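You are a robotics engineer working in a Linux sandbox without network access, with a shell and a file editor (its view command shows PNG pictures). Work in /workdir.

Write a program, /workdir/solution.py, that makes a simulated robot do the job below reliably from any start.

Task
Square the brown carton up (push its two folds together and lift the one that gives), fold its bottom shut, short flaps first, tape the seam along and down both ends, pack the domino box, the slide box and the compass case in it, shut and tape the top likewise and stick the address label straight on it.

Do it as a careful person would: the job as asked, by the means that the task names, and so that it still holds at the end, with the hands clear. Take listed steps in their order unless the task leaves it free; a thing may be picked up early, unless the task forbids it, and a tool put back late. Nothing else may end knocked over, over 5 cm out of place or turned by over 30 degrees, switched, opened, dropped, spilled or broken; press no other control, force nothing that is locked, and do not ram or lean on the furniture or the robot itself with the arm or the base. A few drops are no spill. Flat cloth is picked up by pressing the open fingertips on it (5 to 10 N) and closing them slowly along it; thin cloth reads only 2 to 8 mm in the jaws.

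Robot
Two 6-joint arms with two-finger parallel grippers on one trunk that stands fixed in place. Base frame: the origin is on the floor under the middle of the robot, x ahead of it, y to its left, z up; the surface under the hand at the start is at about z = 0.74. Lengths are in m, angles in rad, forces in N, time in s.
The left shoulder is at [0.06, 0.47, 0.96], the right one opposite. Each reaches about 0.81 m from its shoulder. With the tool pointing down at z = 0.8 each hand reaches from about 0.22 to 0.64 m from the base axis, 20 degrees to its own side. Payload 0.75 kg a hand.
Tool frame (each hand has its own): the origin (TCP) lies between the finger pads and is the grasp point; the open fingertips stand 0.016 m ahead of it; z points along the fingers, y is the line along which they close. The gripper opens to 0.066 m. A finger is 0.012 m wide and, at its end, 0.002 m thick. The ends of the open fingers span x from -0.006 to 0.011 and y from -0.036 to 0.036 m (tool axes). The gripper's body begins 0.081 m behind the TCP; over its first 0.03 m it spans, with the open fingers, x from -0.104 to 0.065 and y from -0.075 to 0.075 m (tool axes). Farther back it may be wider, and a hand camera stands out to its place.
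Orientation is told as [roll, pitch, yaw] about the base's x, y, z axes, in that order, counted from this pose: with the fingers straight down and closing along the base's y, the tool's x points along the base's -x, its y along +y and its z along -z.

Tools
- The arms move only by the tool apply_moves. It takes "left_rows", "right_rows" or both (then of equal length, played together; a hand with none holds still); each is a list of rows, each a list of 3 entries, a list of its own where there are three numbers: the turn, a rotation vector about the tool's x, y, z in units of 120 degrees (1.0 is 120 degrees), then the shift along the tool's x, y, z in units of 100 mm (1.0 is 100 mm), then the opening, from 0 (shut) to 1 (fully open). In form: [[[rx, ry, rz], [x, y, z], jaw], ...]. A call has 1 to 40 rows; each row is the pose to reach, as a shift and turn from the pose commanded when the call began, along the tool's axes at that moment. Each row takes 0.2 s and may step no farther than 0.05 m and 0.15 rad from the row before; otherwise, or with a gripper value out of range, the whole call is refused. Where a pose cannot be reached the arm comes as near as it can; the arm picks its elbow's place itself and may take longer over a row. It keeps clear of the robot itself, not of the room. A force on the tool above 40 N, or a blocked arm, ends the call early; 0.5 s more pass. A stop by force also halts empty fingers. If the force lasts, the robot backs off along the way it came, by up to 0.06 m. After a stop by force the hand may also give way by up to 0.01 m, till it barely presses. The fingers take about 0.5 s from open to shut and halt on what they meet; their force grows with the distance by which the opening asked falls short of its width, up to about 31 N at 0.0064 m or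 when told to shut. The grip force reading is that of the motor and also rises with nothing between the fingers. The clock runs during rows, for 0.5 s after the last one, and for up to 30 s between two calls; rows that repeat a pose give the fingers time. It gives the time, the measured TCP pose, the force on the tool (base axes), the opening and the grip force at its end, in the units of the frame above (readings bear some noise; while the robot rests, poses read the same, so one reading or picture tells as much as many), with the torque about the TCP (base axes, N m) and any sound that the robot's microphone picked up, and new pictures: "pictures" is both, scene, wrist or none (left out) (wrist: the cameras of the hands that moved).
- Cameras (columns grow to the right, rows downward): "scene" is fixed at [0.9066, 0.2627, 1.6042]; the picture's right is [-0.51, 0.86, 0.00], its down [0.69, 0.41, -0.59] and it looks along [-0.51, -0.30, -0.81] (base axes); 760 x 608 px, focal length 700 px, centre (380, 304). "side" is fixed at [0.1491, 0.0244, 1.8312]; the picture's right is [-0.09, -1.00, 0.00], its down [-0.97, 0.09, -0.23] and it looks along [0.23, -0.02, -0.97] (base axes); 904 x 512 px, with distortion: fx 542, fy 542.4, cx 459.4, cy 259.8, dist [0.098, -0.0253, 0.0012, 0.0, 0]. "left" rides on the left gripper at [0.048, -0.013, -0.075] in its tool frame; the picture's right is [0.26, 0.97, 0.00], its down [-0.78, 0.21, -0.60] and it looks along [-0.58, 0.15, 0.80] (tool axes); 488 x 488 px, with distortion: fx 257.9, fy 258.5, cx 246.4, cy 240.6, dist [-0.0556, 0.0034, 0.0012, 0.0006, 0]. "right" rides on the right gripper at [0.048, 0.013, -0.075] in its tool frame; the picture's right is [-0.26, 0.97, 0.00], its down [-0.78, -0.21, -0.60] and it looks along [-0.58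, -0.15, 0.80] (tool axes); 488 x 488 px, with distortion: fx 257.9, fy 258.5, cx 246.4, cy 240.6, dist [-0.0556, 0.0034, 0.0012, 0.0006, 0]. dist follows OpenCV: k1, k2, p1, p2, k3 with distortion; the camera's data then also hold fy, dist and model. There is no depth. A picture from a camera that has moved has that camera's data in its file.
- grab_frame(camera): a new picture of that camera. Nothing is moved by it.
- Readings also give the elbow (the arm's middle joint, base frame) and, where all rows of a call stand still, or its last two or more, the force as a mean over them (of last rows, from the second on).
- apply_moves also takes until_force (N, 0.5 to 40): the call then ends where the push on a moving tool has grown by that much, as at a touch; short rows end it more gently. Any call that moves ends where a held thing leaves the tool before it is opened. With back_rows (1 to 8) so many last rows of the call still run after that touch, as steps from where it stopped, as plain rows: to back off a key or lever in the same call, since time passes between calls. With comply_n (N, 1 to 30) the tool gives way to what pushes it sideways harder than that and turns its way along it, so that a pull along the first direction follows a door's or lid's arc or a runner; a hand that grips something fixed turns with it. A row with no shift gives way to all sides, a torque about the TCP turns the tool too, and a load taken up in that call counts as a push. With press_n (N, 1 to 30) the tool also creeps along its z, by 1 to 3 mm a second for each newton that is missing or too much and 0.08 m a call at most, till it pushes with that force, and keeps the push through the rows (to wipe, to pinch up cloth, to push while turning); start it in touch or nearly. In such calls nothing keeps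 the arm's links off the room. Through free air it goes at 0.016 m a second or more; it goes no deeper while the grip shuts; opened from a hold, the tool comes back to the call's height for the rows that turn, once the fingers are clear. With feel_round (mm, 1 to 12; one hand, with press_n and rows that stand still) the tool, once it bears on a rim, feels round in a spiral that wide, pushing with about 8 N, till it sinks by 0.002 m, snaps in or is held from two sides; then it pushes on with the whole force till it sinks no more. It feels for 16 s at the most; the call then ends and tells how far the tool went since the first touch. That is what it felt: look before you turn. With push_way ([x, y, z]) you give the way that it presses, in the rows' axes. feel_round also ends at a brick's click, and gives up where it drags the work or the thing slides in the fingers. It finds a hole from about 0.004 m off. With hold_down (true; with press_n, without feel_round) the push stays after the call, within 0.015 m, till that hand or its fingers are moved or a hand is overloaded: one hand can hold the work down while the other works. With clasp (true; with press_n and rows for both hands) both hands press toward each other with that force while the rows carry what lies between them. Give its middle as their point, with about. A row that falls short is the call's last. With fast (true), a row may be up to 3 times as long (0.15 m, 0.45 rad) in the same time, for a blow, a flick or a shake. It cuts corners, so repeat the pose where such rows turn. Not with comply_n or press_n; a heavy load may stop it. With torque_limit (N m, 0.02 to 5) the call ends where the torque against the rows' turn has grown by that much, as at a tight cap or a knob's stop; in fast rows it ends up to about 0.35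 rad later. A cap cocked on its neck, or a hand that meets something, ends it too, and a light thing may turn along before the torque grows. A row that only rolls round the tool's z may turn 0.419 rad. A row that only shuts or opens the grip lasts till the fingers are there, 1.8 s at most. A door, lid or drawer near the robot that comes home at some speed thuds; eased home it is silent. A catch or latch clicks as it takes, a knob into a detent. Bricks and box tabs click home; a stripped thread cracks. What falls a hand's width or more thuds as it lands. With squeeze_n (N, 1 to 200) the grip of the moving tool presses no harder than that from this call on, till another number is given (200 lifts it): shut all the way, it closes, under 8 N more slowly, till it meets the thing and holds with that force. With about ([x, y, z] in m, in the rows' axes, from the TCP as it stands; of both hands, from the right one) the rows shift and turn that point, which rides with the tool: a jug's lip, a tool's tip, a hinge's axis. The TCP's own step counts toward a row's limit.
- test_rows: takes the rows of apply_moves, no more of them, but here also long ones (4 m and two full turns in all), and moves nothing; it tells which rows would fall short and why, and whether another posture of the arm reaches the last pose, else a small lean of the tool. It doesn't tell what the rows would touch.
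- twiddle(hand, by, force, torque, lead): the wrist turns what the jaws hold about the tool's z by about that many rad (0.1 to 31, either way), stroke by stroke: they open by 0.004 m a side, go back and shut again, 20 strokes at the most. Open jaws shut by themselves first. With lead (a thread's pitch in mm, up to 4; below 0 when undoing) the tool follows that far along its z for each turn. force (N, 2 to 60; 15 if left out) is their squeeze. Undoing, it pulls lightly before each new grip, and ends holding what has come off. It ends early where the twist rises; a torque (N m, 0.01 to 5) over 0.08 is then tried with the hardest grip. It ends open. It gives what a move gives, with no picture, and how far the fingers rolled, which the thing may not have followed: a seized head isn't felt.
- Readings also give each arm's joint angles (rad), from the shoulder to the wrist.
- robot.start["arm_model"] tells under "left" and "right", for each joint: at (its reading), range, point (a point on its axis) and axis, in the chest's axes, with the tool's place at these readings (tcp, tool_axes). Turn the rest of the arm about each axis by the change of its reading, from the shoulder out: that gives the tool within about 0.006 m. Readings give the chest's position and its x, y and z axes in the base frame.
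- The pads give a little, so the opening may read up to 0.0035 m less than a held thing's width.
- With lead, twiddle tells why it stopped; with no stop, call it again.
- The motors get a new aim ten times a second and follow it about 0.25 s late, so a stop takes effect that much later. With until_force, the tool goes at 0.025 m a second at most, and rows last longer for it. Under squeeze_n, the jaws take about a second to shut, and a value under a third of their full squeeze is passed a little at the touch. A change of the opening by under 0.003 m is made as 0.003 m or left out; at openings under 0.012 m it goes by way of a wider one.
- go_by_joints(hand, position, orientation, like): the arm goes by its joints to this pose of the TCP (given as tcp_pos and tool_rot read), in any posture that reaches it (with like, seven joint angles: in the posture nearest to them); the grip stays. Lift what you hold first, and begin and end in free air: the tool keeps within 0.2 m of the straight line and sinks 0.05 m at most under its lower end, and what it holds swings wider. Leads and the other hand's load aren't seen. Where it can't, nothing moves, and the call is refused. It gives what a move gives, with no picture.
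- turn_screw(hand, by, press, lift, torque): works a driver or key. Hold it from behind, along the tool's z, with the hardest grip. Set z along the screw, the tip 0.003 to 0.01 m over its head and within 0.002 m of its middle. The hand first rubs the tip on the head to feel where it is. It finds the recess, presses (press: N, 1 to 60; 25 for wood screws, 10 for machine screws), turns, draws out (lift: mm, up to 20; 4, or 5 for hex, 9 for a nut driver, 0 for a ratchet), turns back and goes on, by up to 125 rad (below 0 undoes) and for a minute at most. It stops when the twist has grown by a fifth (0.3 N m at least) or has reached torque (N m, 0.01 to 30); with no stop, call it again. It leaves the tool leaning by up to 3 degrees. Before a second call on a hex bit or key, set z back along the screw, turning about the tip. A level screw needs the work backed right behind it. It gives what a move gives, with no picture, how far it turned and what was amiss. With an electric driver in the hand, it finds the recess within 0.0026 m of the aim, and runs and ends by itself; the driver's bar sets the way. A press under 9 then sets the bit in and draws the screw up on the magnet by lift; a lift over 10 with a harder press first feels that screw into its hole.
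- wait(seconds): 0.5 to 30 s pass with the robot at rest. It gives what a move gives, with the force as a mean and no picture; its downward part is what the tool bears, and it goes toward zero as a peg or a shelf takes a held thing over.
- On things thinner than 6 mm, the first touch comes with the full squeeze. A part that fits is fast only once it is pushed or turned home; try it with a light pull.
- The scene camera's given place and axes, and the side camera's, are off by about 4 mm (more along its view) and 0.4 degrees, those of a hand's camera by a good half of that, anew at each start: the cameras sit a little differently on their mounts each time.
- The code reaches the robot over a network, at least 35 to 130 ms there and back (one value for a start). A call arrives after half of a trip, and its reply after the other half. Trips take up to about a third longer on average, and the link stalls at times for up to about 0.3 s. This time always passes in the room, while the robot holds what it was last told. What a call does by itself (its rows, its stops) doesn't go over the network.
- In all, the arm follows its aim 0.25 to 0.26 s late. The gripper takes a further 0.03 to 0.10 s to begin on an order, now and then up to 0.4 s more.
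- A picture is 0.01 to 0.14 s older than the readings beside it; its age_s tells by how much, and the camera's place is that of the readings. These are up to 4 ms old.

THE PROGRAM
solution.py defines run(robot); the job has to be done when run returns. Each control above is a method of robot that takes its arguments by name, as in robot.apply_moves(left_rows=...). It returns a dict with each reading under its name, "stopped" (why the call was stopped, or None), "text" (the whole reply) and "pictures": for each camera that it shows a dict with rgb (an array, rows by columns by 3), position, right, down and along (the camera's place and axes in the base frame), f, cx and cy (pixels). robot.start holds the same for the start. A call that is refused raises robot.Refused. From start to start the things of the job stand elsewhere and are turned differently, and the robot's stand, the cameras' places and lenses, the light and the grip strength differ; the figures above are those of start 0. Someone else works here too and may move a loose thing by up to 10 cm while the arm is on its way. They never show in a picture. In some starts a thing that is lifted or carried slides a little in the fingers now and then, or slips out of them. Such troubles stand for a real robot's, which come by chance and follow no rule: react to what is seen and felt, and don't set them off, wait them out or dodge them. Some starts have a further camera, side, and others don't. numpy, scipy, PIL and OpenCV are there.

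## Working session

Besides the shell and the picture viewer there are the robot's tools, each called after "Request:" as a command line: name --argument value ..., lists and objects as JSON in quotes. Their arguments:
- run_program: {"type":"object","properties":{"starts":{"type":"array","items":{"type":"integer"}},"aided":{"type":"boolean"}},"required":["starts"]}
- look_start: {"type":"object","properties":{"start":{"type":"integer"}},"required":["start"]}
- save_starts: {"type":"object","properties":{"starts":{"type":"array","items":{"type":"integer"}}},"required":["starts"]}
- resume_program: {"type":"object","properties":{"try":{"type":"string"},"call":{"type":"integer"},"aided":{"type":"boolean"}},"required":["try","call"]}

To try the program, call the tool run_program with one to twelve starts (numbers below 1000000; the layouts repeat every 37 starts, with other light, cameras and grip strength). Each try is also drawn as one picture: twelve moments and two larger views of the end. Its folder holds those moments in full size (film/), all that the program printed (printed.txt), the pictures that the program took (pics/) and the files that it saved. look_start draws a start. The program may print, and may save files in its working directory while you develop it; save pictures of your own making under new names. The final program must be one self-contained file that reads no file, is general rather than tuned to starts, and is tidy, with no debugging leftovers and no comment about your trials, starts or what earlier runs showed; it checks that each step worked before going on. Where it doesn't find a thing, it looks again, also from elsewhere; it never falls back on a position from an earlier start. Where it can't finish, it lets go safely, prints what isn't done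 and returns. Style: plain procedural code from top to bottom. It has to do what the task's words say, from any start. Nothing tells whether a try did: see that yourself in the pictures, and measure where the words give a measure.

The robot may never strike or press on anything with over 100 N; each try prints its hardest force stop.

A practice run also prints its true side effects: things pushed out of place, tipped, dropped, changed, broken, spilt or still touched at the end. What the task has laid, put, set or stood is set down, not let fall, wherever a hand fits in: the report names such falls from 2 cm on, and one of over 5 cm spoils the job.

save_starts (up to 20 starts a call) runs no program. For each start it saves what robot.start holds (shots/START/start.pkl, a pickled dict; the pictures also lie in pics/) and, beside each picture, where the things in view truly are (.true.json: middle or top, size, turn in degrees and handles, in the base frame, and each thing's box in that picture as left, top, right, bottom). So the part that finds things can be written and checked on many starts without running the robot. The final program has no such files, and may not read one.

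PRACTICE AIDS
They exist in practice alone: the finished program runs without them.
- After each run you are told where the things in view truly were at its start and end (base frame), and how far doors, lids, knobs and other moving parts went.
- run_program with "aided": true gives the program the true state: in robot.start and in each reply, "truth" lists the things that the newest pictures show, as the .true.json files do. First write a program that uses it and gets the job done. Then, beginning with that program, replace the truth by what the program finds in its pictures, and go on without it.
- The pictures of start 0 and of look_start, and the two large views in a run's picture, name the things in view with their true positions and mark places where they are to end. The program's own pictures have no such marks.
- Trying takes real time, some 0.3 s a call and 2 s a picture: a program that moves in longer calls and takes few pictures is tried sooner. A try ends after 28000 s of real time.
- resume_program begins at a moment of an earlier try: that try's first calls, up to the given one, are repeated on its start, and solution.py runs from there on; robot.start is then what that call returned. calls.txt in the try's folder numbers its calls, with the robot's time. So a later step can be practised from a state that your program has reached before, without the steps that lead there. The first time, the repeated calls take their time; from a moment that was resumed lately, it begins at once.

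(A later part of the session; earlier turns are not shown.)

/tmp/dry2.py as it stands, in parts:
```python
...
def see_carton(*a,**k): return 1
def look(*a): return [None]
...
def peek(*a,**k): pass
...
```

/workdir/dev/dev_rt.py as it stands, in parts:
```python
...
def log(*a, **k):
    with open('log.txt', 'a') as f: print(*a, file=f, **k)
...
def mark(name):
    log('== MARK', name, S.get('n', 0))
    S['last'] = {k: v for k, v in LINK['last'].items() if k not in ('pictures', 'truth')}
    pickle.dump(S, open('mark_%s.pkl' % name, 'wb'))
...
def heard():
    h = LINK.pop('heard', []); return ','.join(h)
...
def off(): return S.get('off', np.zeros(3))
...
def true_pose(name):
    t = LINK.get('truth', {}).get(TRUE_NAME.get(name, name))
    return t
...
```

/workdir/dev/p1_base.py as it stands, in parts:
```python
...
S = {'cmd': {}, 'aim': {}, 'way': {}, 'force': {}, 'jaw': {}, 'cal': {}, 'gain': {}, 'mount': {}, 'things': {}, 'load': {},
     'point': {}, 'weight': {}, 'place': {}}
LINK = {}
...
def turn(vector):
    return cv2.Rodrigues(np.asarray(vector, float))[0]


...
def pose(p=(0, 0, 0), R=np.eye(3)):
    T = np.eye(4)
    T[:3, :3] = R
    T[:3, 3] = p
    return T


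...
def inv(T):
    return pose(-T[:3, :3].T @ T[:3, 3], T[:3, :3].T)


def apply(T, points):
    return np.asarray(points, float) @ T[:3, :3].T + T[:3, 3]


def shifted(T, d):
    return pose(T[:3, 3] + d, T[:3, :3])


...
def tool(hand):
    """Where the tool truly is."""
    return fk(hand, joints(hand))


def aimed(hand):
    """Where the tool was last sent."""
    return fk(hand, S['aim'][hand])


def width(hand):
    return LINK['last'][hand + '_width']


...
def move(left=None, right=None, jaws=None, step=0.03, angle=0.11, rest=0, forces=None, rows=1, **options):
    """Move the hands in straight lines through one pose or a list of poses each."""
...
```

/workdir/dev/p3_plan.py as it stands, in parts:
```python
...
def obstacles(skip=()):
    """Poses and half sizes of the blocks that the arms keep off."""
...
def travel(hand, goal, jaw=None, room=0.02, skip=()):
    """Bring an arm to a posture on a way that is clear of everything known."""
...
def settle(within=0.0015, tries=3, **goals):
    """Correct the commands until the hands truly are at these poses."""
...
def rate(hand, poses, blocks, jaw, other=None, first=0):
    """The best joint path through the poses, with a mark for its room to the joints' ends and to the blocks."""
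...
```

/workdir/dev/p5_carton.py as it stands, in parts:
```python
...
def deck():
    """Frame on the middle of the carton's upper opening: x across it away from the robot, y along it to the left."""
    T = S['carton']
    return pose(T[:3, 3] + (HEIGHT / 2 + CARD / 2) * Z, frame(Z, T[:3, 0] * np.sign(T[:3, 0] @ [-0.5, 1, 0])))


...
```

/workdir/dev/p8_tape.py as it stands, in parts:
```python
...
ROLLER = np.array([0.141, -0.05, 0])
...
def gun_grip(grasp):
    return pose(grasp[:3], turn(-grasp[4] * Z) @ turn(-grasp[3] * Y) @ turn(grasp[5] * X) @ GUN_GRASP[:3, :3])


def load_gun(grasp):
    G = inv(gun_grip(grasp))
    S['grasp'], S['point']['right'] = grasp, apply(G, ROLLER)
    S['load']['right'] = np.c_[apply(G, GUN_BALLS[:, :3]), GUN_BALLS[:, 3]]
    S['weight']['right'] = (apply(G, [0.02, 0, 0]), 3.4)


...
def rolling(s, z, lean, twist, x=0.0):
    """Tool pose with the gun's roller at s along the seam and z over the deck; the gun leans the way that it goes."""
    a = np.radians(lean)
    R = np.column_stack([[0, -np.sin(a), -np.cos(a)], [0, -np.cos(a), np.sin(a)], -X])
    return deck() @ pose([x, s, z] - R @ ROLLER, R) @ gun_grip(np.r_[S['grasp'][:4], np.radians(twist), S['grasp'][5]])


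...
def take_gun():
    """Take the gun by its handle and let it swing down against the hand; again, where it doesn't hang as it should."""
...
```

View /workdir/tmp/a.png

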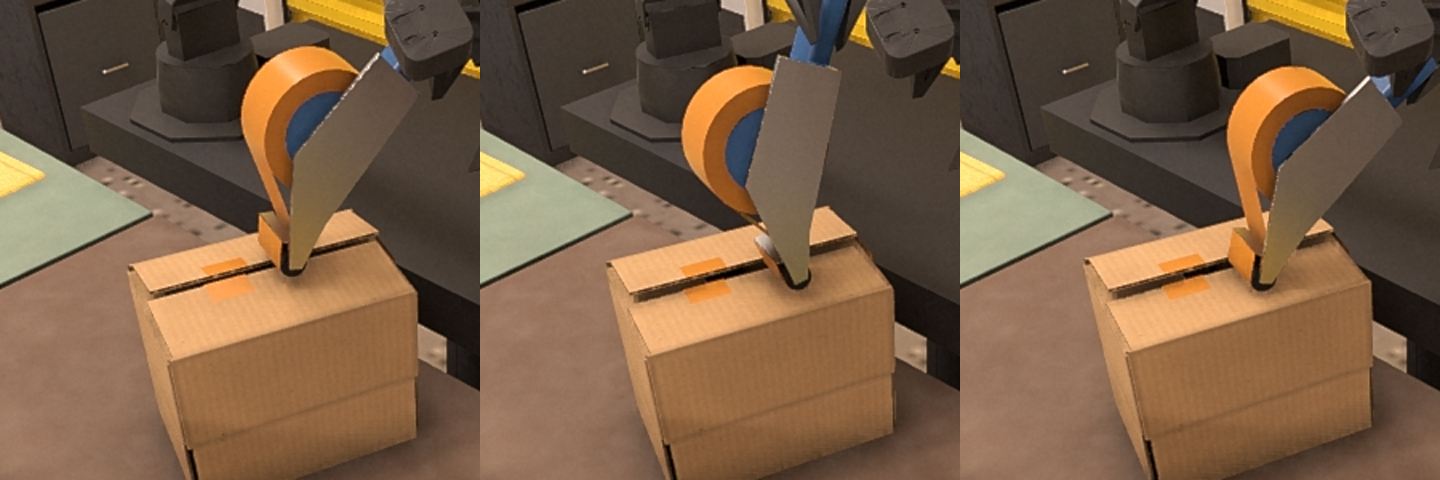

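```bash
cd /workdir/dev; cat build.py; cat > x41.py <<'E'
def gun_truth(what):
    look('scene'); t = true_pose('tape gun'); T = tool('right') @ inv(gun_grip(S['grasp'])); D = inv(deck())
    c, h = apply(inv(T), t['centre'] + off()), apply(inv(T), t['handles'][0] + off())
    v = c - h; yaw = np.arctan2(v[1], v[0]) - np.arctan2(0.017, 0.093); pit = np.arctan2(-v[2], np.hypot(v[0], v[1]))
    W = D @ T @ pose(c, turn([0, 0, yaw]) @ turn([0, pit, 0]))
    log('  ', what, np.round(apply(W, ROLLER) * 1000).astype(int), 'tw %.1f p %.1f' % (np.degrees(yaw + S['grasp'][4]), np.degrees(pit)), 'tilt', t['tilt'], 'F', np.round(D[:3, :3] @ LINK['last']['right_wrist_force']).astype(int), 'w%.1f' % (1000 * width('right')), heard())
def experiment(robot):
    take_gun(); g = S['grasp'].copy(); g[4:] = 0; load_gun(g)
    see_carton((1,) + (1,) * 8)
    def at(s, z, lean, tw, x=0): return rolling(s, z, lean, tw, x)
    q = rate('right', [at(-0.09, 0.05, 25, 0), at(0.09, 0.05, 25, 0)], obstacles(['carton']), None)[1]
    travel('right', q[0], None, 0.012); mark('gun')
    for x, forces in ((0.05, (4, 6, 8, 10, 12)), (-0.05, (10, 5, 3, 1.5, 0.5))):
        log('x', x, heard()); s = -0.095; z = 0.0125
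        move(right=at(s, 0.04, 22, 0, x)); settle(0.002, right=at(s, 0.025, 22, 0, x))
        for F in forces:
            move(right=at(s, z, 22, 2, x), forces={'right': -F * Z}, step=0.005, rows=3); a = heard()
            s += 0.037
            move(right=at(s, z, 22, 2, x), step=0.006); gun_truth('F%.1f [%s]' % (F, a))
        move(right=at(s, z, 22, 0, x), forces={'right': 0 * Z}, rows=3); a = heard()
        for h in (0.018, 0.024, 0.03, 0.036, 0.042, 0.05, 0.06, 0.08, 0.1):
            move(right=at(s, h, 22, 0, x), step=0.005); a += '|' + heard()
            if h in (0.024, 0.036, 0.05): gun_truth(a)
        log('   up', a)
        peek()
    move(right=at(-0.12, 0.1, 10, 0, 0)); look('scene', 'side')
E
python3 build.py 8 068:2 8 x=x41.py
```

```text
"""build.py LAST [RUN FIRST] [x=EXP.py] [noside]: solution.py from the parts; runs steps FIRST..LAST"""
import sys, glob, base64, pickle, zlib
d='/workdir/dev/'; a=sys.argv[1:]
exp=[x[2:] for x in a if x.startswith('x=')]; without=('side',) if 'noside' in a else (); a=[x for x in a if not x.startswith('x=') and x!='noside']
src=''.join(open(f).read() for f in sorted(glob.glob(d+'p[0-9]*.py')))+open(d+'dev_rt.py').read()+''.join(open(d+x).read() for x in exp)
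blob=None; first=0
if len(a)>1:
    run=(glob.glob('/workdir/runs/%s_*'%a[1]) or glob.glob('/workdir/runs/%s'%a[1].replace(':','_start')))[0]; first=int(a[2]) if a[2].isdigit() else 0
    raw=open(run+'/mark_%s.pkl'%a[2],'rb').read(); blob=base64.b64encode(zlib.compress(raw)).decode()
    print('resume',run.split('/')[-1],'call',pickle.loads(raw)['n'])
src+='\n\ndef run(robot):\n    dev_run(robot, %d, %s, %r, %r)\n'%(first,a[0],blob,without)
compile(src,'s','exec'); open('/workdir/solution.py','w').write(src)
resume 068_start2 call 448
```

Request:
resume_program --try "068_start2" --call 448 --aided true

```text
start 2: the program ran to its end; ended at 721 s after 51 calls; force stops 0; side effects: lot gun is still touched; picture: runs/071_start2/film.png
truly, at the start (base frame, m): brown carton middle [0.353, 0.15, 0.742], turned -88.0 degrees; domino box middle [0.363, 0.446, 0.758], turned 27.0 degrees; brown carton inside top [0.311, 0.148, 0.818], turned -88.0 degrees; slide box middle [0.329, 0.318, 0.758], turned -177.0 degrees; compass case middle [0.358, -0.398, 0.755], turned -28.0 degrees; address label middle [0.476, 0.358, 0.815], turned -90.0 degrees; brown carton back bottom flap middle [0.274, -0.004, 0.751], turned to 0.0 degrees (shut 90.0, open 0.0); brown carton back wall middle [0.36, 0.0, 0.751], turned to 178.0 degrees (shut 90.0, open 0.0); label feeder middle [0.511, 0.357, 0.777], turned -90.0 degrees; brown carton back top flap middle [0.446, 0.004, 0.751], turned to 0.0 degrees (shut 90.0, open 0.0); brown carton front bottom flap middle [0.267, 0.146, 0.742], turned to 0.0 degrees (shut 90.0, open 0.0); brown carton left bottom flap middle [0.269, 0.181, 0.748], turned to 0.0 degrees (shut 90.0, open 0.0); brown carton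 left wall middle [0.352, 0.185, 0.748], turned to 2.0 degrees (shut 90.0, open 0.0); brown carton left top flap middle [0.434, 0.189, 0.748], turned to 0.0 degrees (shut 90.0, open 0.0); brown carton front top flap middle [0.44, 0.154, 0.742], turned to 0.0 degrees (shut 90.0, open 0.0); blue tape gun middle [0.404, -0.254, 0.769], turned 10.0 degrees
truly, at the end (base frame, m): brown carton middle [0.325, -0.085, 0.864], turned -22.0 degrees; domino box middle [0.363, 0.446, 0.758], turned 27.0 degrees; brown carton inside top [0.354, -0.014, 0.906], turned -22.0 degrees; slide box middle [0.329, 0.318, 0.758], turned -177.0 degrees; compass case middle [0.587, -0.389, 0.755], turned -150.0 degrees; address label middle [0.476, 0.358, 0.815], turned -90.0 degrees; blue tape gun middle [0.3, 0.064, 1.137], turned -20.0 degrees; brown carton left bottom flap middle [0.287, 0.012, 0.908], turned to 90.0 degrees (shut 90.0, open 0.0); brown carton back bottom flap middle [0.372, 0.02, 0.912], turned to 90.3 degrees (shut 90.0, open 0.0); brown carton left wall middle [0.252, 0.027, 0.864], turned to 88.2 degrees (shut 90.0, open 0.0); brown carton front bottom flap middle [0.339, -0.05, 0.912], turned to 90.2 degrees (shut 90.0, open 0.0); brown carton back wall middle [0.386, 0.056, 0.864], turned to 91.8 degrees (shut 90.0, open 0.0); brown carton right bottom flap middle [0.425, -0.041, 0.908], turned to 90.0 degrees (shut 90.0, open 0.0); brown carton left top flap middle [0.252, 0.027, 0.782], turned to 0.0 degrees (shut 90.0, open 0.0); brown carton back top flap middle [0.387, 0.056, 0.778], turned to -0.5 degrees (shut 90.0, open 0.0); brown carton right wall middle [0.46, -0.056, 0.864], turned to 88.2 degrees (shut 90.0, open 0.0)
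truly, parts that move: brown carton back bottom flap turns from 90 (shut) to 0 (open) degrees: 0 at the start, 0 to 90.3 on the way, 90.3 at the end; brown carton back wall turns from 90 (shut) to 0 (open) degrees: 178 at the start, 91.8 to 178 on the way, 91.8 at the end; brown carton back top flap turns from 90 (shut) to 0 (open) degrees: 0 at the start, -0.5 to 0.1 on the way, -0.5 at the end; brown carton front bottom flap turns from 90 (shut) to 0 (open) degrees: 0 at the start, 0 to 90.3 on the way, 90.2 at the end; brown carton left bottom flap turns from 90 (shut) to 0 (open) degrees: 0 at the start, 0 to 90 on the way, 90 at the end; brown carton left wall turns from 90 (shut) to 0 (open) degrees: 2 at the start, 2 to 88.2 on the way, 88.2 at the end; brown carton left top flap turns from 90 (shut) to 0 (open) degrees: 0 at the start, 0 to 0 on the way, 0 at the end; brown carton front top flap turns from 90 (shut) to 0 (open) degrees: 0 at the start, 0 to 0.1 on the way, 0.1 at the end
FAIL Failed('the right arm does not reach')
```

```bash
cd /workdir/dev; cat ../runs/071_start2/log.txt | cut -c1-200 | tail -40; ls ../runs/071_start2/pics | grep png | tr '\n' ' '
```

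```text
  THING tape gun     [ 0.366 -0.338] 6 err [-2.7 -0.1] 0.3 spread [0.1 0.1] 7/85 88/155 201/262
  THING tape gun     [ 0.366 -0.338] 6 err [-2.7 -0.1] 0.3 spread [0.1 0.1] 197/262
  GUN [-64 -17 -13] [46.  -0.3 -0.8] at [-254 -312  -84] true [-253 -311  -86] lean 40 F [ 1  0 -7] w21.6 47/88 75/131 115/147 
  seam 0.43395326070602375
  FIT [ 0.36  -0.014  0.864] yaw -22 89,91,82,88,84,29,2,0,0 0.47 65/156 98/207 131/226 3/24 err [0 0 2] dev [1 1 4]
  FIT [ 0.36  -0.014  0.864] yaw -22 89,91,82,88,84,29,2,0,0 0.47 65/156 98/207 131/226 3/24 err [0 0 2] dev [1 1 4]
== MARK gun 465
x 0.05 
   F4.0 [] [ 69 -65  14] tw 0.4 p 4.5 tilt 94 F [ 7 -1  6] w21.8 
   F6.0 [] [ 58 -34  13] tw 2.3 p 2.3 tilt 92 F [ 6 -2  7] w21.8 
   F8.0 [] [56 -3 12] tw 3.4 p 1.8 tilt 90 F [ 2 -1  7] w22.3 
   F10.0 [] [57 23 12] tw 6.8 p 2.4 tilt 90 F [-5 -2  5] w23.0 
   F12.0 [] [56 43 12] tw 7.2 p 2.5 tilt 90 F [-5 -3  7] w23.3 
   || [53 66 13] tw 0.6 p 2.5 tilt 90 F [-8 -4 -9] w21.8 
   |||| [51 65 25] tw 0.9 p 1.7 tilt 90 F [-10  -5 -11] w21.8 
   |||||| [53 75 40] tw -0.1 p 1.4 tilt 90 F [-8 -4 -8] w21.8 
FAIL Traceback (most recent call last):
  File "solution.py", line 2219, in dev_run
    if 'experiment' in globals(): return experiment(robot)
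                                         ~~~~~~~~~~^^^^^^^
  File "solution.py", line 2248, in experiment
    move(right=at(s, h, 22, 0, x), step=0.005); a += '|' + heard()
    ~~~~^^^^^^^^^^^^^^^^^^^^^^^^^^^^^^^^^^^^^^
  File "solution.py", line 300, in move
    raise Failed('the %s arm does not reach' % hand)
<run_path>.Failed: the right arm does not reach

     C [0.325, -0.085, 0.864] yaw -22.0 tilt 90 corner 88 88 bottom 90,90,90,90 top ?,?,-0,0
498_right.png 501_side.png 502_scene.png 503_right.png 509_side.png 510_scene.png 511_right.png 512_side.png 513_scene.png 514_left.png 515_right.png 522_scene.png 525_scene.png 528_scene.png 531_scene.png 534_scene.png 538_scene.png 541_scene.png 544_scene.png 547_side.png 548_scene.png 549_left.png 550_right.png 
```

```bash
cd /workdir/dev; python3 - <<'E'
import cv2,numpy as np
r='/workdir/runs/071_start2/pics/'
ims=[cv2.imread(r+n+'.png') for n in ('522_scene','534_scene','548_scene')]
out=np.hstack([cv2.resize(i[100:340,130:370],None,fx=2,fy=2,interpolation=cv2.INTER_CUBIC) for i in ims])
cv2.imwrite('/workdir/tmp/a.png',out)
E
grep -n "heard" -r ../runs/069_start2/log.txt | head; grep -n "rip\|snap" ../runs/069_start2/log.txt ../runs/068_start2/log.txt | cut -c1-220; head -5 ../runs/071_start2/calls.txt; tail -5 ../runs/071_start2/calls.txt
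```

```text
../runs/069_start2/log.txt:11:  GUN [-69 -19 -15] [53.7  9.6  0.3] at [   0 -129  -46] true [  -6 -128  -46] lean 4 F [-6 -3 -8] w25.0 7/25 58/158 20/155 rip
../runs/069_start2/log.txt:14:  GUN [-70 -17 -15] [48.4  5.4 -0. ] at [ -8 -57  14] true [ -8 -55  13] lean 34 F [ 3  1 10] w22.6 37/57 57/164 23/127 snap, rip, rip,rip
../runs/069_start2/log.txt:18:  GUN [-72 -21  -8] [41.7  9.3  0.7] at [-18  87  13] true [-17  87  14] lean 54 F [-4 -4  2] w24.2 44/138 65/162 34/131 rip, rip
../runs/069_start2/log.txt:27:  GUN [-73 -21  -7] [31.9 -4.1  0.3] at [ -3 129  -7] true [  4 128  -9] lean 66 F [ 0  0 -4] w21.8 62/137 27/76 33/135 snap
../runs/069_start2/log.txt:33:  GUN [-77 -11 -17] [ 22.9 -13.6  -1.3] at [-16 119 -43] true [-18 127 -50] lean 64 F [ 2  7 -2] w26.9 59/151 27/44 21/129 rip
../runs/069_start2/log.txt:36:  GUN [-76 -12 -17] [ 22.9 -16.2  -0.1] at [ -5 127 -51] true [ -6 128 -50] lean 38 F [ 3  6 -6] w26.9 58/136 59/114 26/140 snap
../runs/068_start2/log.txt:63:     pressed  kin [ -0. -96. -43.] true [   0. -129.  -48.] twist 8.8 pitch 0.6 rip
../runs/068_start2/log.txt:64:     up       kin [  1. -90.   5.] true [  -2. -125.    1.] twist 9.2 pitch -0.3 rip
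../runs/068_start2/log.txt:65:     up       kin [  6. -87.  -7.] true [   2. -120.    7.] twist 9.7 pitch -0.5 rip
../runs/068_start2/log.txt:66:     up       kin [ 13. -59.   6.] true [  9. -79.  13.] twist 5.7 pitch -0.7 rip
../runs/068_start2/log.txt:70:     end      kin [  1. 131.  -6.] true [ -6. 106.  13.] twist 8.9 pitch -1.0 rip, rip, rip, rip
../runs/068_start2/log.txt:71:     over     kin [  5. 126. -17.] true [ -7. 138. -38.] twist -6.3 pitch -1.8 snap
../runs/068_start2/log.txt:72:     down     kin [ 10. 105. -26.] true [-28. 130. -57.] twist -10.0 pitch -8.6 rip
../runs/068_start2/log.txt:73:     cut      kin [  9.  99. -37.] true [-29. 134. -57.] twist -10.5 pitch -8.9 snap
1 0.8 s go_by_joints
2 1.7 s go_by_joints
3 3.4 s apply_moves
4 7.9 s apply_moves
5 8.1 s grab_frame
495 720.6 s apply_moves
496 720.8 s grab_frame
497 720.9 s grab_frame
498 721.1 s grab_frame
499 721.2 s grab_frame
```

View /workdir/tmp/a.png

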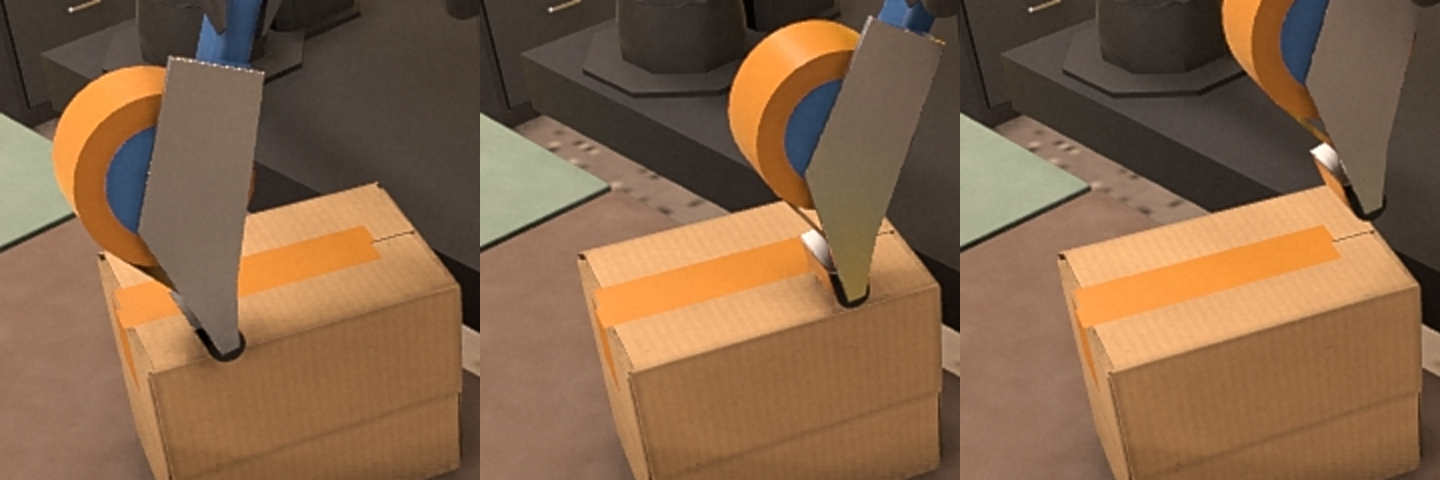

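```bash
cd /workdir/dev; sed -n '55,82p' ../runs/068_start2/log.txt | cut -c1-170; echo ...; tail -32 ../runs/068_start2/log.txt | cut -c1-170; grep -l "rip" ../runs/*/log.txt ../runs/*/printed.txt | tr '\n' ' '
```

```text
  THING tape gun     [ 0.36  -0.331] 11 err [-2.9 -0.6] 0.4 spread [0.1 0.1] 9/82 72/135 216/280
  THING tape gun     [ 0.36  -0.331] 11 err [-2.9 -0.6] 0.4 spread [0.1 0.1] 211/280
  HELD tape gun [-67.  -16.6 -11.5] lam 47.4 err(tool) [-2.   0.4  1.8] true lam 48.5 spread [0.3 0.4 0.3] 48/88 72/131 117/153
  enter left lay_tape 0.44 0
  FIT [ 0.361 -0.013  0.863] yaw -22 88,53,89,51,88,29,2,1,-0 0.64 59/69 96/145 69/92 3/29 err [2 3 0] dev [ 6 15  4]
  FIT [ 0.36  -0.013  0.864] yaw -22 88,90,89,89,88,29,2,1,-0 0.59 61/103 113/151 36/56 3/29 err [1 3 1] dev [ 7 14  3]
  enter right lay_tape 0.43
     start    kin [  -1. -131.  -52.] true [   4. -130.  -49.] twist -0.6 pitch 1.3 
     pressed  kin [ -0. -96. -43.] true [   0. -129.  -48.] twist 8.8 pitch 0.6 rip
     up       kin [  1. -90.   5.] true [  -2. -125.    1.] twist 9.2 pitch -0.3 rip
     up       kin [  6. -87.  -7.] true [   2. -120.    7.] twist 9.7 pitch -0.5 rip
     up       kin [ 13. -59.   6.] true [  9. -79.  13.] twist 5.7 pitch -0.7 rip
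     on top   kin [  6. -54.   3.] true [  7. -75.  13.] twist 6.4 pitch 0.7 
  enter left lay_tape 0.43 0
     side     kin [  6. -52.   2.] true [  5. -76.  13.] twist 7.3 pitch 0.2 
     end      kin [  1. 131.  -6.] true [ -6. 106.  13.] twist 8.9 pitch -1.0 rip, rip, rip, rip
     over     kin [  5. 126. -17.] true [ -7. 138. -38.] twist -6.3 pitch -1.8 snap
     down     kin [ 10. 105. -26.] true [-28. 130. -57.] twist -10.0 pitch -8.6 rip
     cut      kin [  9.  99. -37.] true [-29. 134. -57.] twist -10.5 pitch -8.9 snap
     off      kin [ -1. 125.  60.] true [-26. 144.  44.] twist -6.0 pitch -5.3 
  THING tape gun     [ 0.364 -0.338] 7 err [-2.1 -0.9] 0.5 spread [0.2 0.1] 7/82 99/156 194/256
  FIT [ 0.361 -0.015  0.864] yaw -22 89,91,82,88,84,29,2,0,-0 0.45 67/156 94/204 131/224 41/140 err [2 2 2] dev [ 7 14  3]
  FIT [ 0.361 -0.015  0.864] yaw -22 89,91,82,88,84,29,2,0,-0 0.45 67/156 94/204 131/224 41/140 err [2 2 2] dev [ 7 14  3]
STEP 7 taping its bottom done t=666 real 169 
== MARK 8 448
  THING domino box   [0.365 0.445] 27 err [-2.3 -0.6] -0.3 spread [0.5 0.3] 4/9 71/110
  THING slide box    [0.332 0.318] 4 err [-0.6 -0.5] 0.8 spread [0.6 0.3] 1/1 89/95
  THING label        [0.478 0.358] -90 err [-1.8 -0.5] 0.0 spread [0.3 0.3] 11/12 86/89
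...
STEP 10 folding its top done t=976 real 221 
== MARK 11 639
  THING label        [0.478 0.357] -90 err [-1.8 -0.6] 0.1 spread [0.3 0.3] 31/32 88/89
  THING tape gun     [ 0.368 -0.336] 6 err [2.3 0.8] -0.1 spread [0.6 0.5] 14/42 130/155
  enter left turn_carton 0.44 1
  enter right turn_carton 0.38 1
  FIT [ 0.37  -0.016  0.79 ] yaw -88 88,89,85,85,84,53,91,54,89 0.60 109/137 77/90 59/112 33/105 err [0 0 0] dev [0 1 0]
  FIT [ 0.362 -0.015  0.79 ] yaw -23 88,89,85,85,84,51,90,54,88 0.72 89/115 93/123 165/206 77/126 err [ 1 -1 -1] dev [1 1 2]
STEP 11 turning it again done t=1010 real 45 
== MARK 12 664
  THING tape gun     [ 0.364 -0.338] 7 err [-2.  -0.8] 0.6 spread [0.1 0.1] 8/85 108/155 223/273
  THING tape gun     [ 0.364 -0.338] 7 err [-2.  -0.8] 0.6 spread [0.1 0.1] 224/274
  HELD tape gun [-61.8 -16.3  18.1] lam 43.3 err(tool) [-2.3 -0.   1.8] true lam 43.0 spread [0.3 0.3 0.2] 37/84 81/148 157/236
  enter left lay_tape 0.34 1
  FIT [ 0.362 -0.014  0.79 ] yaw -23 89,89,85,85,84,52,90,55,88 0.66 56/75 95/116 72/101 11/44 err [ 1  0 -1] dev [1 0 2]
  FIT [ 0.362 -0.014  0.79 ] yaw -23 89,89,85,85,84,89,90,92,88 0.57 81/134 90/129 40/53 8/45 err [ 1  1 -1] dev [1 0 3]
  enter right lay_tape -inf
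FAIL Traceback (most recent call last):
  File "solution.py", line 2187, in dev_run
    t0 = time.time(); STEPS[k][1](); h = heard()
                      ~~~~~~~~~~~^^
  File "solution.py", line 1969, in tape_seam
    lay_tape()
    ~~~~~~~~^^
  File "solution.py", line 1926, in lay_tape
    check(q is not None, 'the tape gun does not reach the seam')
    ~~~~~^^^^^^^^^^^^^^^^^^^^^^^^^^^^^^^^^^^^^^^^^^^^^^^^^^^^^^^
  File "solution.py", line 28, in check
    raise Failed(complaint)
<run_path>.Failed: the tape gun does not reach the seam

     C [0.386, 0.057, 0.79] yaw -23.0 tilt 90 corner 89 89 bottom ?,90,90,? top 90,90,90,90
../runs/019_start9/log.txt ../runs/020_start9/log.txt ../runs/021_start9/log.txt ../runs/022_start9/log.txt ../runs/037_start9/log.txt ../runs/038_start9/log.txt ../runs/045_start9/log.txt ../runs/046_start9/log.txt ../runs/047_start9/log.txt ../runs/048_start9/log.txt ../runs/050_start9/log.txt ../runs/051_start9/log.txt ../runs/052_start9/log.txt ../runs/053_start9/log.txt ../runs/054_start9/log.txt ../runs/058_start9/log.txt ../runs/068_start2/log.txt ../runs/069_start2/log.txt ../runs/004_start0/printed.txt 
```

```bash
cd /workdir/runs; for r in 054 058; do echo == $r; grep -v "^#\|FIT\|THING\|enter" ${r}_start9/log.txt | sed 's/  */ /g' | cut -c1-130 | awk 'NF>0' | head -60; done
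```

```text
== 054
 roller kin [ -4. -100. -50.] true [ -5. -122. -57.] twist 6.8 pitch 0.1 lean 1 push [ 5.3 5.3 -5.1]
 roller kin [ -2. -100. -1.] true [ -3. -122. -8.] twist 6.8 pitch 0.1 lean 3 push [ 2.8 5.9 -5.7]
 rip, rip
 roller kin [ -0. -99. -12.] true [ -1. -123. -4.] twist 7.6 pitch -0.1 lean 34 push [-2.6 8.1 10.3]
 roller kin [ 13. -59. 7.] true [ 13. -79. 13.] twist 6.3 pitch 0.0 lean 33 push [ 3.8 -1.2 -5. ]
 rip
 roller kin [ 6. -57. 5.] true [ 9. -76. 13.] twist 6.3 pitch 0.6 lean 37 push [-1.5 0.7 -8.1]
 rip
 roller kin [ 1. -11. 2.] true [ 2. -31. 12.] twist 6.7 pitch 0.0 lean 43 push [-1.6 2.2 -7.4]
 rip
 roller kin [ 2. -10. 1.] true [ 2. -31. 13.] twist 7.4 pitch 0.1 lean 44 push [-2.2 1.9 -8.2]
== MARK half 324
 roller kin [ 3. 126. -1.] true [ 3. 106. 13.] twist 7.3 pitch -0.2 lean 51 push [-1.8 1.6 -7.4]
 rip, rip, rip, rip
 roller kin [ 3. 134. -2.] true [ 3. 113. 12.] twist 7.3 pitch 0.2 lean 52 push [-3.2 0.7 -4.7]
 roller kin [ -2. 136. 7.] true [ -5. 137. 3.] twist -0.8 pitch -0.6 lean 54 push [1.7 0.4 1.1]
 roller kin [ 1. 137. -14.] true [ 0. 138. -20.] twist -1.3 pitch -0.2 lean 61 push [4. 0.1 0.5]
 roller kin [ 1. 130. -19.] true [ -3. 130. -23.] twist -0.9 pitch -1.0 lean 62 push [ 5.8 -1.1 -0.1]
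 roller kin [ 3. 118. -7.] true [ -9. 130. -26.] twist -6.4 pitch -2.9 lean 59 push [ 4.4 -7.5 0.5]
 rip
 roller kin [ 4. 117. -33.] true [-13. 130. -53.] twist -6.6 pitch -4.1 lean 59 push [ 4.1 -7.9 -1.2]
 rip
== MARK down 340
 roller kin [ 5. 113. -38.] true [-14. 131. -57.] twist -7.0 pitch -4.7 lean 49 push [ 1.8 -4.7 -1.3]
 roller kin [ 5. 111. -40.] true [-13. 131. -58.] twist -7.1 pitch -4.5 lean 43 push [ 1.9 -4.4 -1.3]
 roller kin [ 4. 111. -40.] true [-15. 133. -56.] twist -7.0 pitch -4.5 lean 38 push [ 4.2 -5.1 -3. ]
 snap
 roller kin [ -1. 133. -43.] true [-14. 150. -56.] twist -5.6 pitch -3.0 lean 36 push [ 1.2 0.1 -0.3]
 roller kin [ 1. 34. 100.] true [-12. 50. 86.] twist -5.6 pitch -3.3 lean 45 push [ 2.2 -0.2 -0. ]
 C [0.342, -0.103, 0.864] yaw -22.0 tilt 90 corner 88 88 bottom 90,90,90,90 top ?,?,0,-0
== MARK cut 353
eye 0.1904247451849752
eye 0.4305606411911659
== 058
[0.038 0.047 0.053 0.054 0.036 0.045 0.053 0.054]
left [0.18, 0.16, 0.02, 0.09, 0.47, 0.22, 0.06, 0.29]
[0.036 0.044 0.05 0.054 0.037 0.046 0.053 0.054]
right [-inf, -inf, -inf, -inf, 0.45, 0.14, -inf, 0.2]
 err mean [-3.3 0.9 0.2] max dev [0.5 0.7 1.2]
 C [0.402, 0.042, 0.79] yaw -23.0 tilt 90 corner 89 89 bottom ?,90,90,90 top 53,88,52,88
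== MARK turned 544
right [0.07]
 grip: lambda 48.7 tcp in gun [-62.9 -19.6 -11.6] dy -17.5
== MARK gun 554
left [0.36]
 C [0.402, 0.042, 0.79] yaw -23.0 tilt 90 corner 89 89 bottom ?,90,?,? top 90,90,90,90
right [0.43]
[[ 36. 22. 67. 22. 51. -40.]
 [ 34. 25. 73. 32. 48. -46.]
 [ 63. 12. 97. -48. 28. 18.]
 [ 90. 22. 90. -66. 54. 43.]
 [101. 39. 80. -73. 66. 50.]]
 roller kin [ -2. -130. -47.] true [ 11. -129. -50.] twist 0.4 pitch 2.5 lean -5 push [ 0.5 -0.4 1.8]
 roller kin [ -0. -98. -50.] true [ 12. -125. -59.] twist 8.1 pitch 2.7 lean 2 push [ 3.3 5.4 -3.8]
 rip
 roller kin [ -2. -97. -1.] true [ 10. -125. -10.] twist 8.3 pitch 2.5 lean 4 push [ 2.9 5.5 -5. ]
 snap, rip, rip
 roller kin [ 1. -96. -13.] true [ 12. -125. -7.] twist 8.1 pitch 2.5 lean 34 push [-2.5 7.7 10.8]
 roller kin [ 16. -62. 8.] true [ 24. -83. 13.] twist 6.2 pitch 1.4 lean 33 push [ 1.1 0.2 -2.9]
 rip
 roller kin [ 9. -58. 5.] true [ 22. -82. 13.] twist 7.3 pitch 2.5 lean 39 push [ -2.4 0.1 -10.8]
 roller kin [ 7. -58. 5.] true [ 21. -81. 13.] twist 6.9 pitch 2.7 lean 40 push [-0.8 0.2 -3. ]
[[ 73. 33. 96. -84. 38. -69.]
 [ 72. 17. 123. -110. 25. -51.]
 [ 46. 19. 119. -87. -30. -123.]
 [ 38. 35. 90. -121. -61. -113.]]
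 roller kin [ 7. -58. 5.] true [ 21. -80. 12.] twist 6.3 pitch 2.6 lean 39 push [-0.8 0.3 -3.2]
== MARK half 584
 roller kin [ 2. 112. 9.] true [ 18. 100. 12.] twist 3.5 pitch 3.8 lean 50 push [-0.3 0.7 -2.5]
 snap, rip, rip, rip, snap, rip
 roller kin [ 2. 126. 4.] true [ 17. 107. 13.] twist 6.1 pitch 3.5 lean 52 push [-1.6 1.1 -6.6]
 roller kin [ -3. 137. 8.] true [ 8. 136. 1.] twist -1.3 pitch 2.5 lean 53 push [3.9 0.4 1.1]
 roller kin [ 5. 136. -15.] true [ 16. 131. -19.] twist -0.4 pitch 2.2 lean 62 push [3.3 0.6 1. ]
 roller kin [ 5. 130. -20.] true [ 17. 127. -26.] twist -0.7 pitch 2.7 lean 62 push [ 3.2 -1.1 0. ]
 roller kin [ 7. 118. -5.] true [ 10. 127. -27.] twist -6.5 pitch 0.4 lean 59 push [ 4.5 -8.2 -0.7]
 rip
 roller kin [ 8. 117. -30.] true [ 7. 128. -56.] twist -7.6 pitch -0.8 lean 59 push [ 6.2 -8.2 -2. ]
 rip, snap, rip
 roller kin [ 9. 113. -36.] true [ 6. 128. -59.] twist -7.2 pitch -0.8 lean 50 push [ 2.4 -5.3 -2.6]
 rip, rip
 roller kin [ 9. 110. -38.] true [ 8. 128. -59.] twist -7.3 pitch -0.7 lean 44 push [ 2.4 -5.1 -2.9]
 rip
 roller kin [ 10. 111. -39.] true [ 8. 130. -59.] twist -7.2 pitch -0.6 lean 38 push [ 1.6 -5.1 -3.5]
 snap
 roller kin [ -1. 132. -44.] true [ -1. 148. -62.] twist -6.1 pitch -0.5 lean 36 push [ 0.6 0.2 -0.5]
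 roller kin [-2. 34. 97.] true [-2. 46. 80.] twist -5.2 pitch -0.5 lean 45 push [1.2 0.2 0.8]
 C [0.402, 0.042, 0.79] yaw -23.0 tilt 90 corner 89 89 bottom ?,?,?,? top 90,90,90,90
== MARK cut 613
```

```bash
cd /workdir/runs; ls 058_start9/pics | grep png | tail -32 | tr '\n' ' '; ls 058_start9/film; cd ../dev; python3 - <<'E'
import cv2,numpy as np,glob
r='/workdir/runs/058_start9/pics/'
f=sorted(glob.glob(r+'*_scene.png'))
ims=[cv2.imread(x) for x in (f[-1],f[-3],f[-9])]
s=cv2.imread(sorted(glob.glob(r+'*_side.png'))[-1])
out=np.hstack([cv2.resize(i[150:390,170:410],None,fx=1.7,fy=1.7,interpolation=cv2.INTER_CUBIC) for i in ims]+[cv2.resize(s[190:370,380:560],(408,408),interpolation=cv2.INTER_CUBIC)])
cv2.imwrite('/workdir/tmp/a.png',out)
E
```

```text
610_side.png 611_scene.png 612_left.png 613_right.png 622_scene.png 623_side.png 624_right.png 629_side.png 632_scene.png 635_scene.png 637_scene.png 639_scene.png 641_scene.png 643_scene.png 647_scene.png 648_left.png 653_scene.png 654_left.png 657_scene.png 659_scene.png 661_scene.png 663_scene.png 665_scene.png 667_scene.png 669_scene.png 670_left.png 672_scene.png 674_scene.png 676_scene.png 678_scene.png 681_scene.png 682_side.png 00_938s.png
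01_1043s.png
02_1109s.png
03_1116s.png
04_1123s.png
05_1128s.png
06_1148s.png
07_1153s.png
08_1156s.png
09_1161s.png
10_1166s.png
11_1173s.png
```

View /workdir/tmp/a.png

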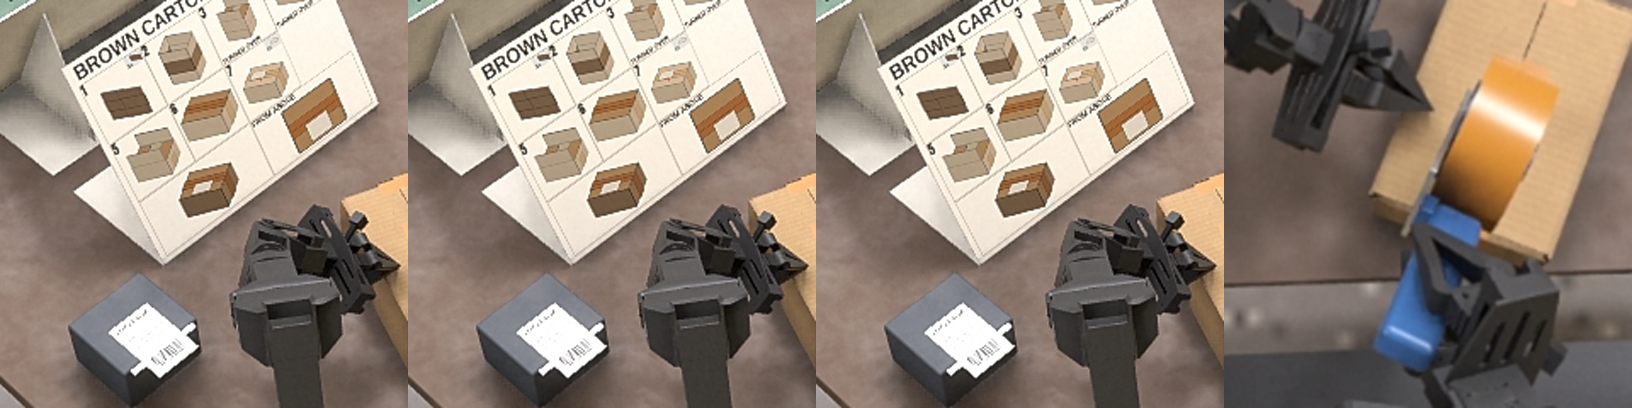

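```bash
cd /workdir/dev; python3 - <<'E'
import cv2,numpy as np,glob
r='/workdir/runs/058_start9/pics/'
ims=[cv2.imread(r+x+'.png') for x in ('637_scene','647_scene','657_scene','681_scene')]
out=np.hstack([cv2.resize(i[230:500,360:630],None,fx=1.5,fy=1.5,interpolation=cv2.INTER_CUBIC) for i in ims])
b=np.hstack([cv2.resize(cv2.imread(r+x+'.png'),(405,405),interpolation=cv2.INTER_AREA) for x in ('648_left','654_left','670_left','624_right')])
cv2.imwrite('/workdir/tmp/a.png',np.vstack([out,b]))
E
```

```text
(no output)
```

View /workdir/tmp/a.png

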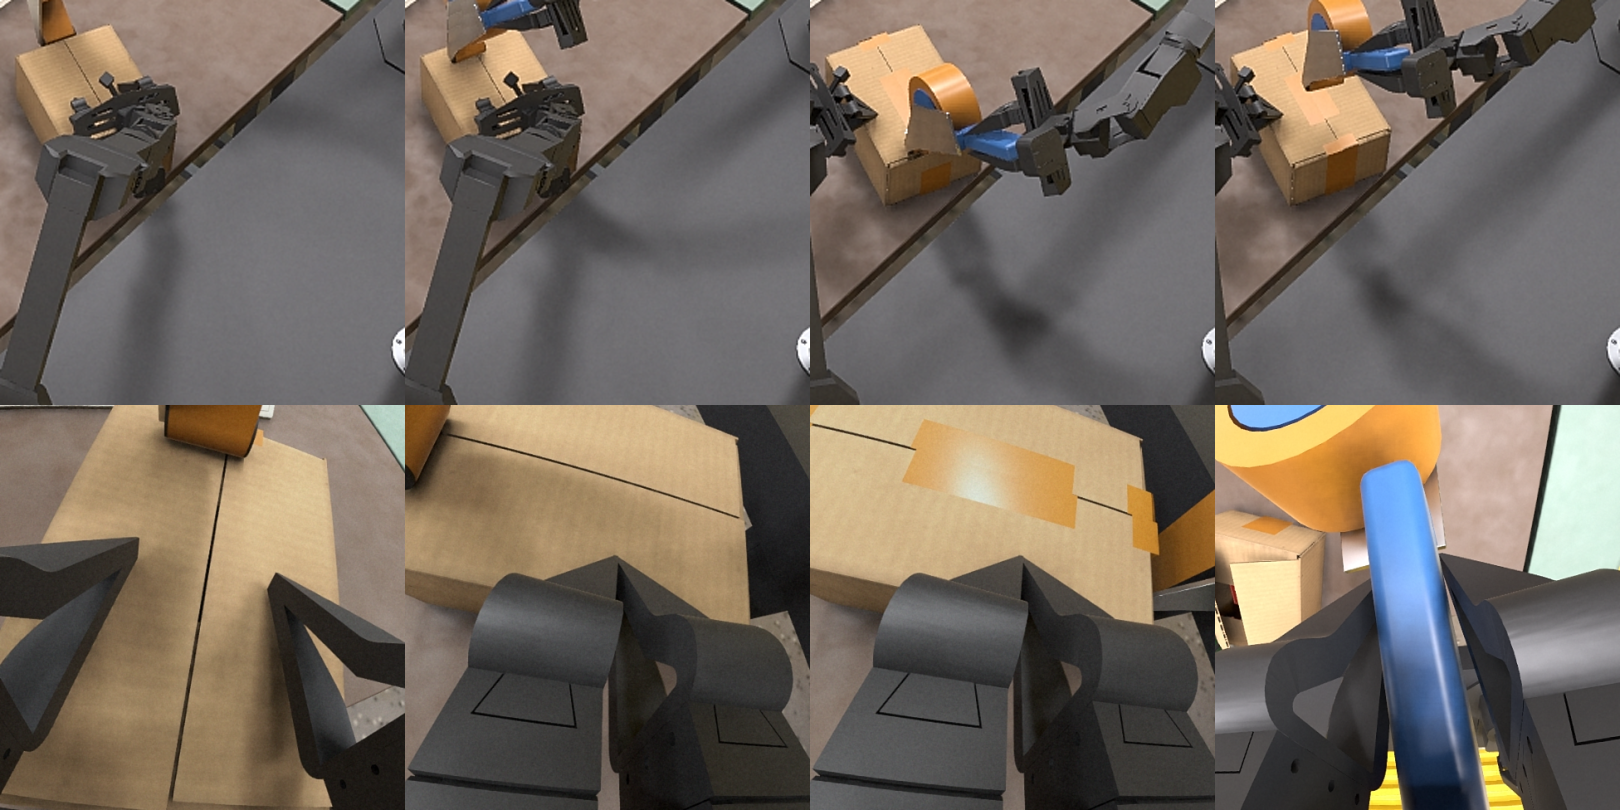

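```bash
cd /workdir/dev; python3 - <<'E'
s=open('x41.py').read()
s=s[:s.index('def experiment')]+'''def experiment(robot):
    def at(s, z, lean, tw, x=0): return rolling(s, z, lean, tw, x)
    for x, lean, F, tw in ((0, 22, 8, 4), (0.045, 45, 8, 7), (-0.045, 35, 8, 6), (0, 45, 8, 7)):
        log('x', x, 'lean', lean, heard()); s = -0.09; z = 0.0125
        try:
            move(right=at(s, 0.04, lean, 0, x)); settle(0.002, right=at(s, 0.025, lean, 0, x))
            move(right=at(s, z, lean, tw, x), forces={'right': -F * Z}, step=0.005, rows=3); gun_truth('down')
            for s in (-0.03, 0.03, 0.1):
                move(right=at(s, z, lean, tw, x), step=0.006); gun_truth(s)
            move(right=at(s - 0.015, z, lean, 0, x), forces={'right': 0 * Z}, rows=3); a = heard()
            for h in (0.025, 0.035, 0.045, 0.055, 0.065):
                move(right=at(s - 0.015, h, 45, 0, x), step=0.005); a += '|' + heard()
            log('   up', a)
            move(right=at(0, 0.06, 35, 0, 0)); peek()
        except Failed as e:
            log('failed', e); move(right=shifted(aimed('right'), 0.03 * Z), forces={'right': 0 * Z})
    move(right=at(-0.12, 0.1, 10, 0, 0)); look('scene', 'side')
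'''
open('x42.py','w').write(s)
E
python3 build.py 8 071:2 gun x=x42.py
```

```text
resume 071_start2 call 465
```

Request:
resume_program --try "071_start2" --call 465 --aided true

```text
start 2: the program ran to its end; ended at 784 s after 83 calls; force stops 1, the hardest at 40 N; side effects: lot gun is still touched; picture: runs/072_start2/film.png
truly, at the start (base frame, m): brown carton middle [0.353, 0.15, 0.742], turned -88.0 degrees; domino box middle [0.363, 0.446, 0.758], turned 27.0 degrees; brown carton inside top [0.311, 0.148, 0.818], turned -88.0 degrees; slide box middle [0.329, 0.318, 0.758], turned -177.0 degrees; compass case middle [0.358, -0.398, 0.755], turned -28.0 degrees; address label middle [0.476, 0.358, 0.815], turned -90.0 degrees; brown carton back bottom flap middle [0.274, -0.004, 0.751], turned to 0.0 degrees (shut 90.0, open 0.0); brown carton back wall middle [0.36, 0.0, 0.751], turned to 178.0 degrees (shut 90.0, open 0.0); label feeder middle [0.511, 0.357, 0.777], turned -90.0 degrees; brown carton back top flap middle [0.446, 0.004, 0.751], turned to 0.0 degrees (shut 90.0, open 0.0); brown carton front bottom flap middle [0.267, 0.146, 0.742], turned to 0.0 degrees (shut 90.0, open 0.0); brown carton left bottom flap middle [0.269, 0.181, 0.748], turned to 0.0 degrees (shut 90.0, open 0.0); brown carton left wall middle [0.352, 0.185, 0.748], turned to 2.0 degrees (shut 90.0, open 0.0); brown carton left top flap middle [0.434, 0.189, 0.748], turned to 0.0 degrees (shut 90.0, open 0.0); brown carton front top flap middle [0.44, 0.154, 0.742], turned to 0.0 degrees (shut 90.0, open 0.0); blue tape gun middle [0.404, -0.254, 0.769], turned 10.0 degrees
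truly, at the end (base frame, m): brown carton middle [0.311, -0.05, 0.864], turned -33.0 degrees; domino box middle [0.363, 0.446, 0.758], turned 27.0 degrees; brown carton inside top [0.353, 0.014, 0.906], turned -33.0 degrees; slide box middle [0.329, 0.318, 0.758], turned -177.0 degrees; compass case middle [0.587, -0.389, 0.755], turned -150.0 degrees; address label middle [0.476, 0.358, 0.815], turned -90.0 degrees; blue tape gun middle [0.314, -0.01, 1.111], turned -31.0 degrees; brown carton left bottom flap middle [0.293, 0.052, 0.908], turned to 89.9 degrees (shut 90.0, open 0.0); brown carton back bottom flap middle [0.378, 0.044, 0.912], turned to 90.2 degrees (shut 90.0, open 0.0); brown carton left wall middle [0.262, 0.074, 0.864], turned to 88.2 degrees (shut 90.0, open 0.0); brown carton front bottom flap middle [0.332, -0.018, 0.912], turned to 90.2 degrees (shut 90.0, open 0.0); brown carton back wall middle [0.399, 0.076, 0.864], turned to 91.8 degrees (shut 90.0, open 0.0); brown carton right bottom flap middle [0.417, -0.027, 0.908], turned to 89.9 degrees (shut 90.0, open 0.0); brown carton left top flap middle [0.262, 0.074, 0.782], turned to 0.0 degrees (shut 90.0, open 0.0); brown carton back top flap middle [0.399, 0.076, 0.778], turned to 0.2 degrees (shut 90.0, open 0.0); brown carton right wall middle [0.449, -0.048, 0.864], turned to 88.2 degrees (shut 90.0, open 0.0)
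truly, parts that move: brown carton back bottom flap turns from 90 (shut) to 0 (open) degrees: 0 at the start, 0 to 90.3 on the way, 90.2 at the end; brown carton back wall turns from 90 (shut) to 0 (open) degrees: 178 at the start, 91.8 to 178 on the way, 91.8 at the end; brown carton back top flap turns from 90 (shut) to 0 (open) degrees: 0 at the start, -0.4 to 0.6 on the way, 0.2 at the end; brown carton front bottom flap turns from 90 (shut) to 0 (open) degrees: 0 at the start, 0 to 90.3 on the way, 90.2 at the end; brown carton left bottom flap turns from 90 (shut) to 0 (open) degrees: 0 at the start, 0 to 90 on the way, 89.9 at the end; brown carton left wall turns from 90 (shut) to 0 (open) degrees: 2 at the start, 2 to 88.2 on the way, 88.2 at the end; brown carton left top flap turns from 90 (shut) to 0 (open) degrees: 0 at the start, 0 to 0 on the way, 0 at the end; brown carton front top flap turns from 90 (shut) to 0 (open) degrees: 0 at the start, 0 to 0.7 on the way, 0.7 at the end
FAIL Failed('the right arm does not reach')
```

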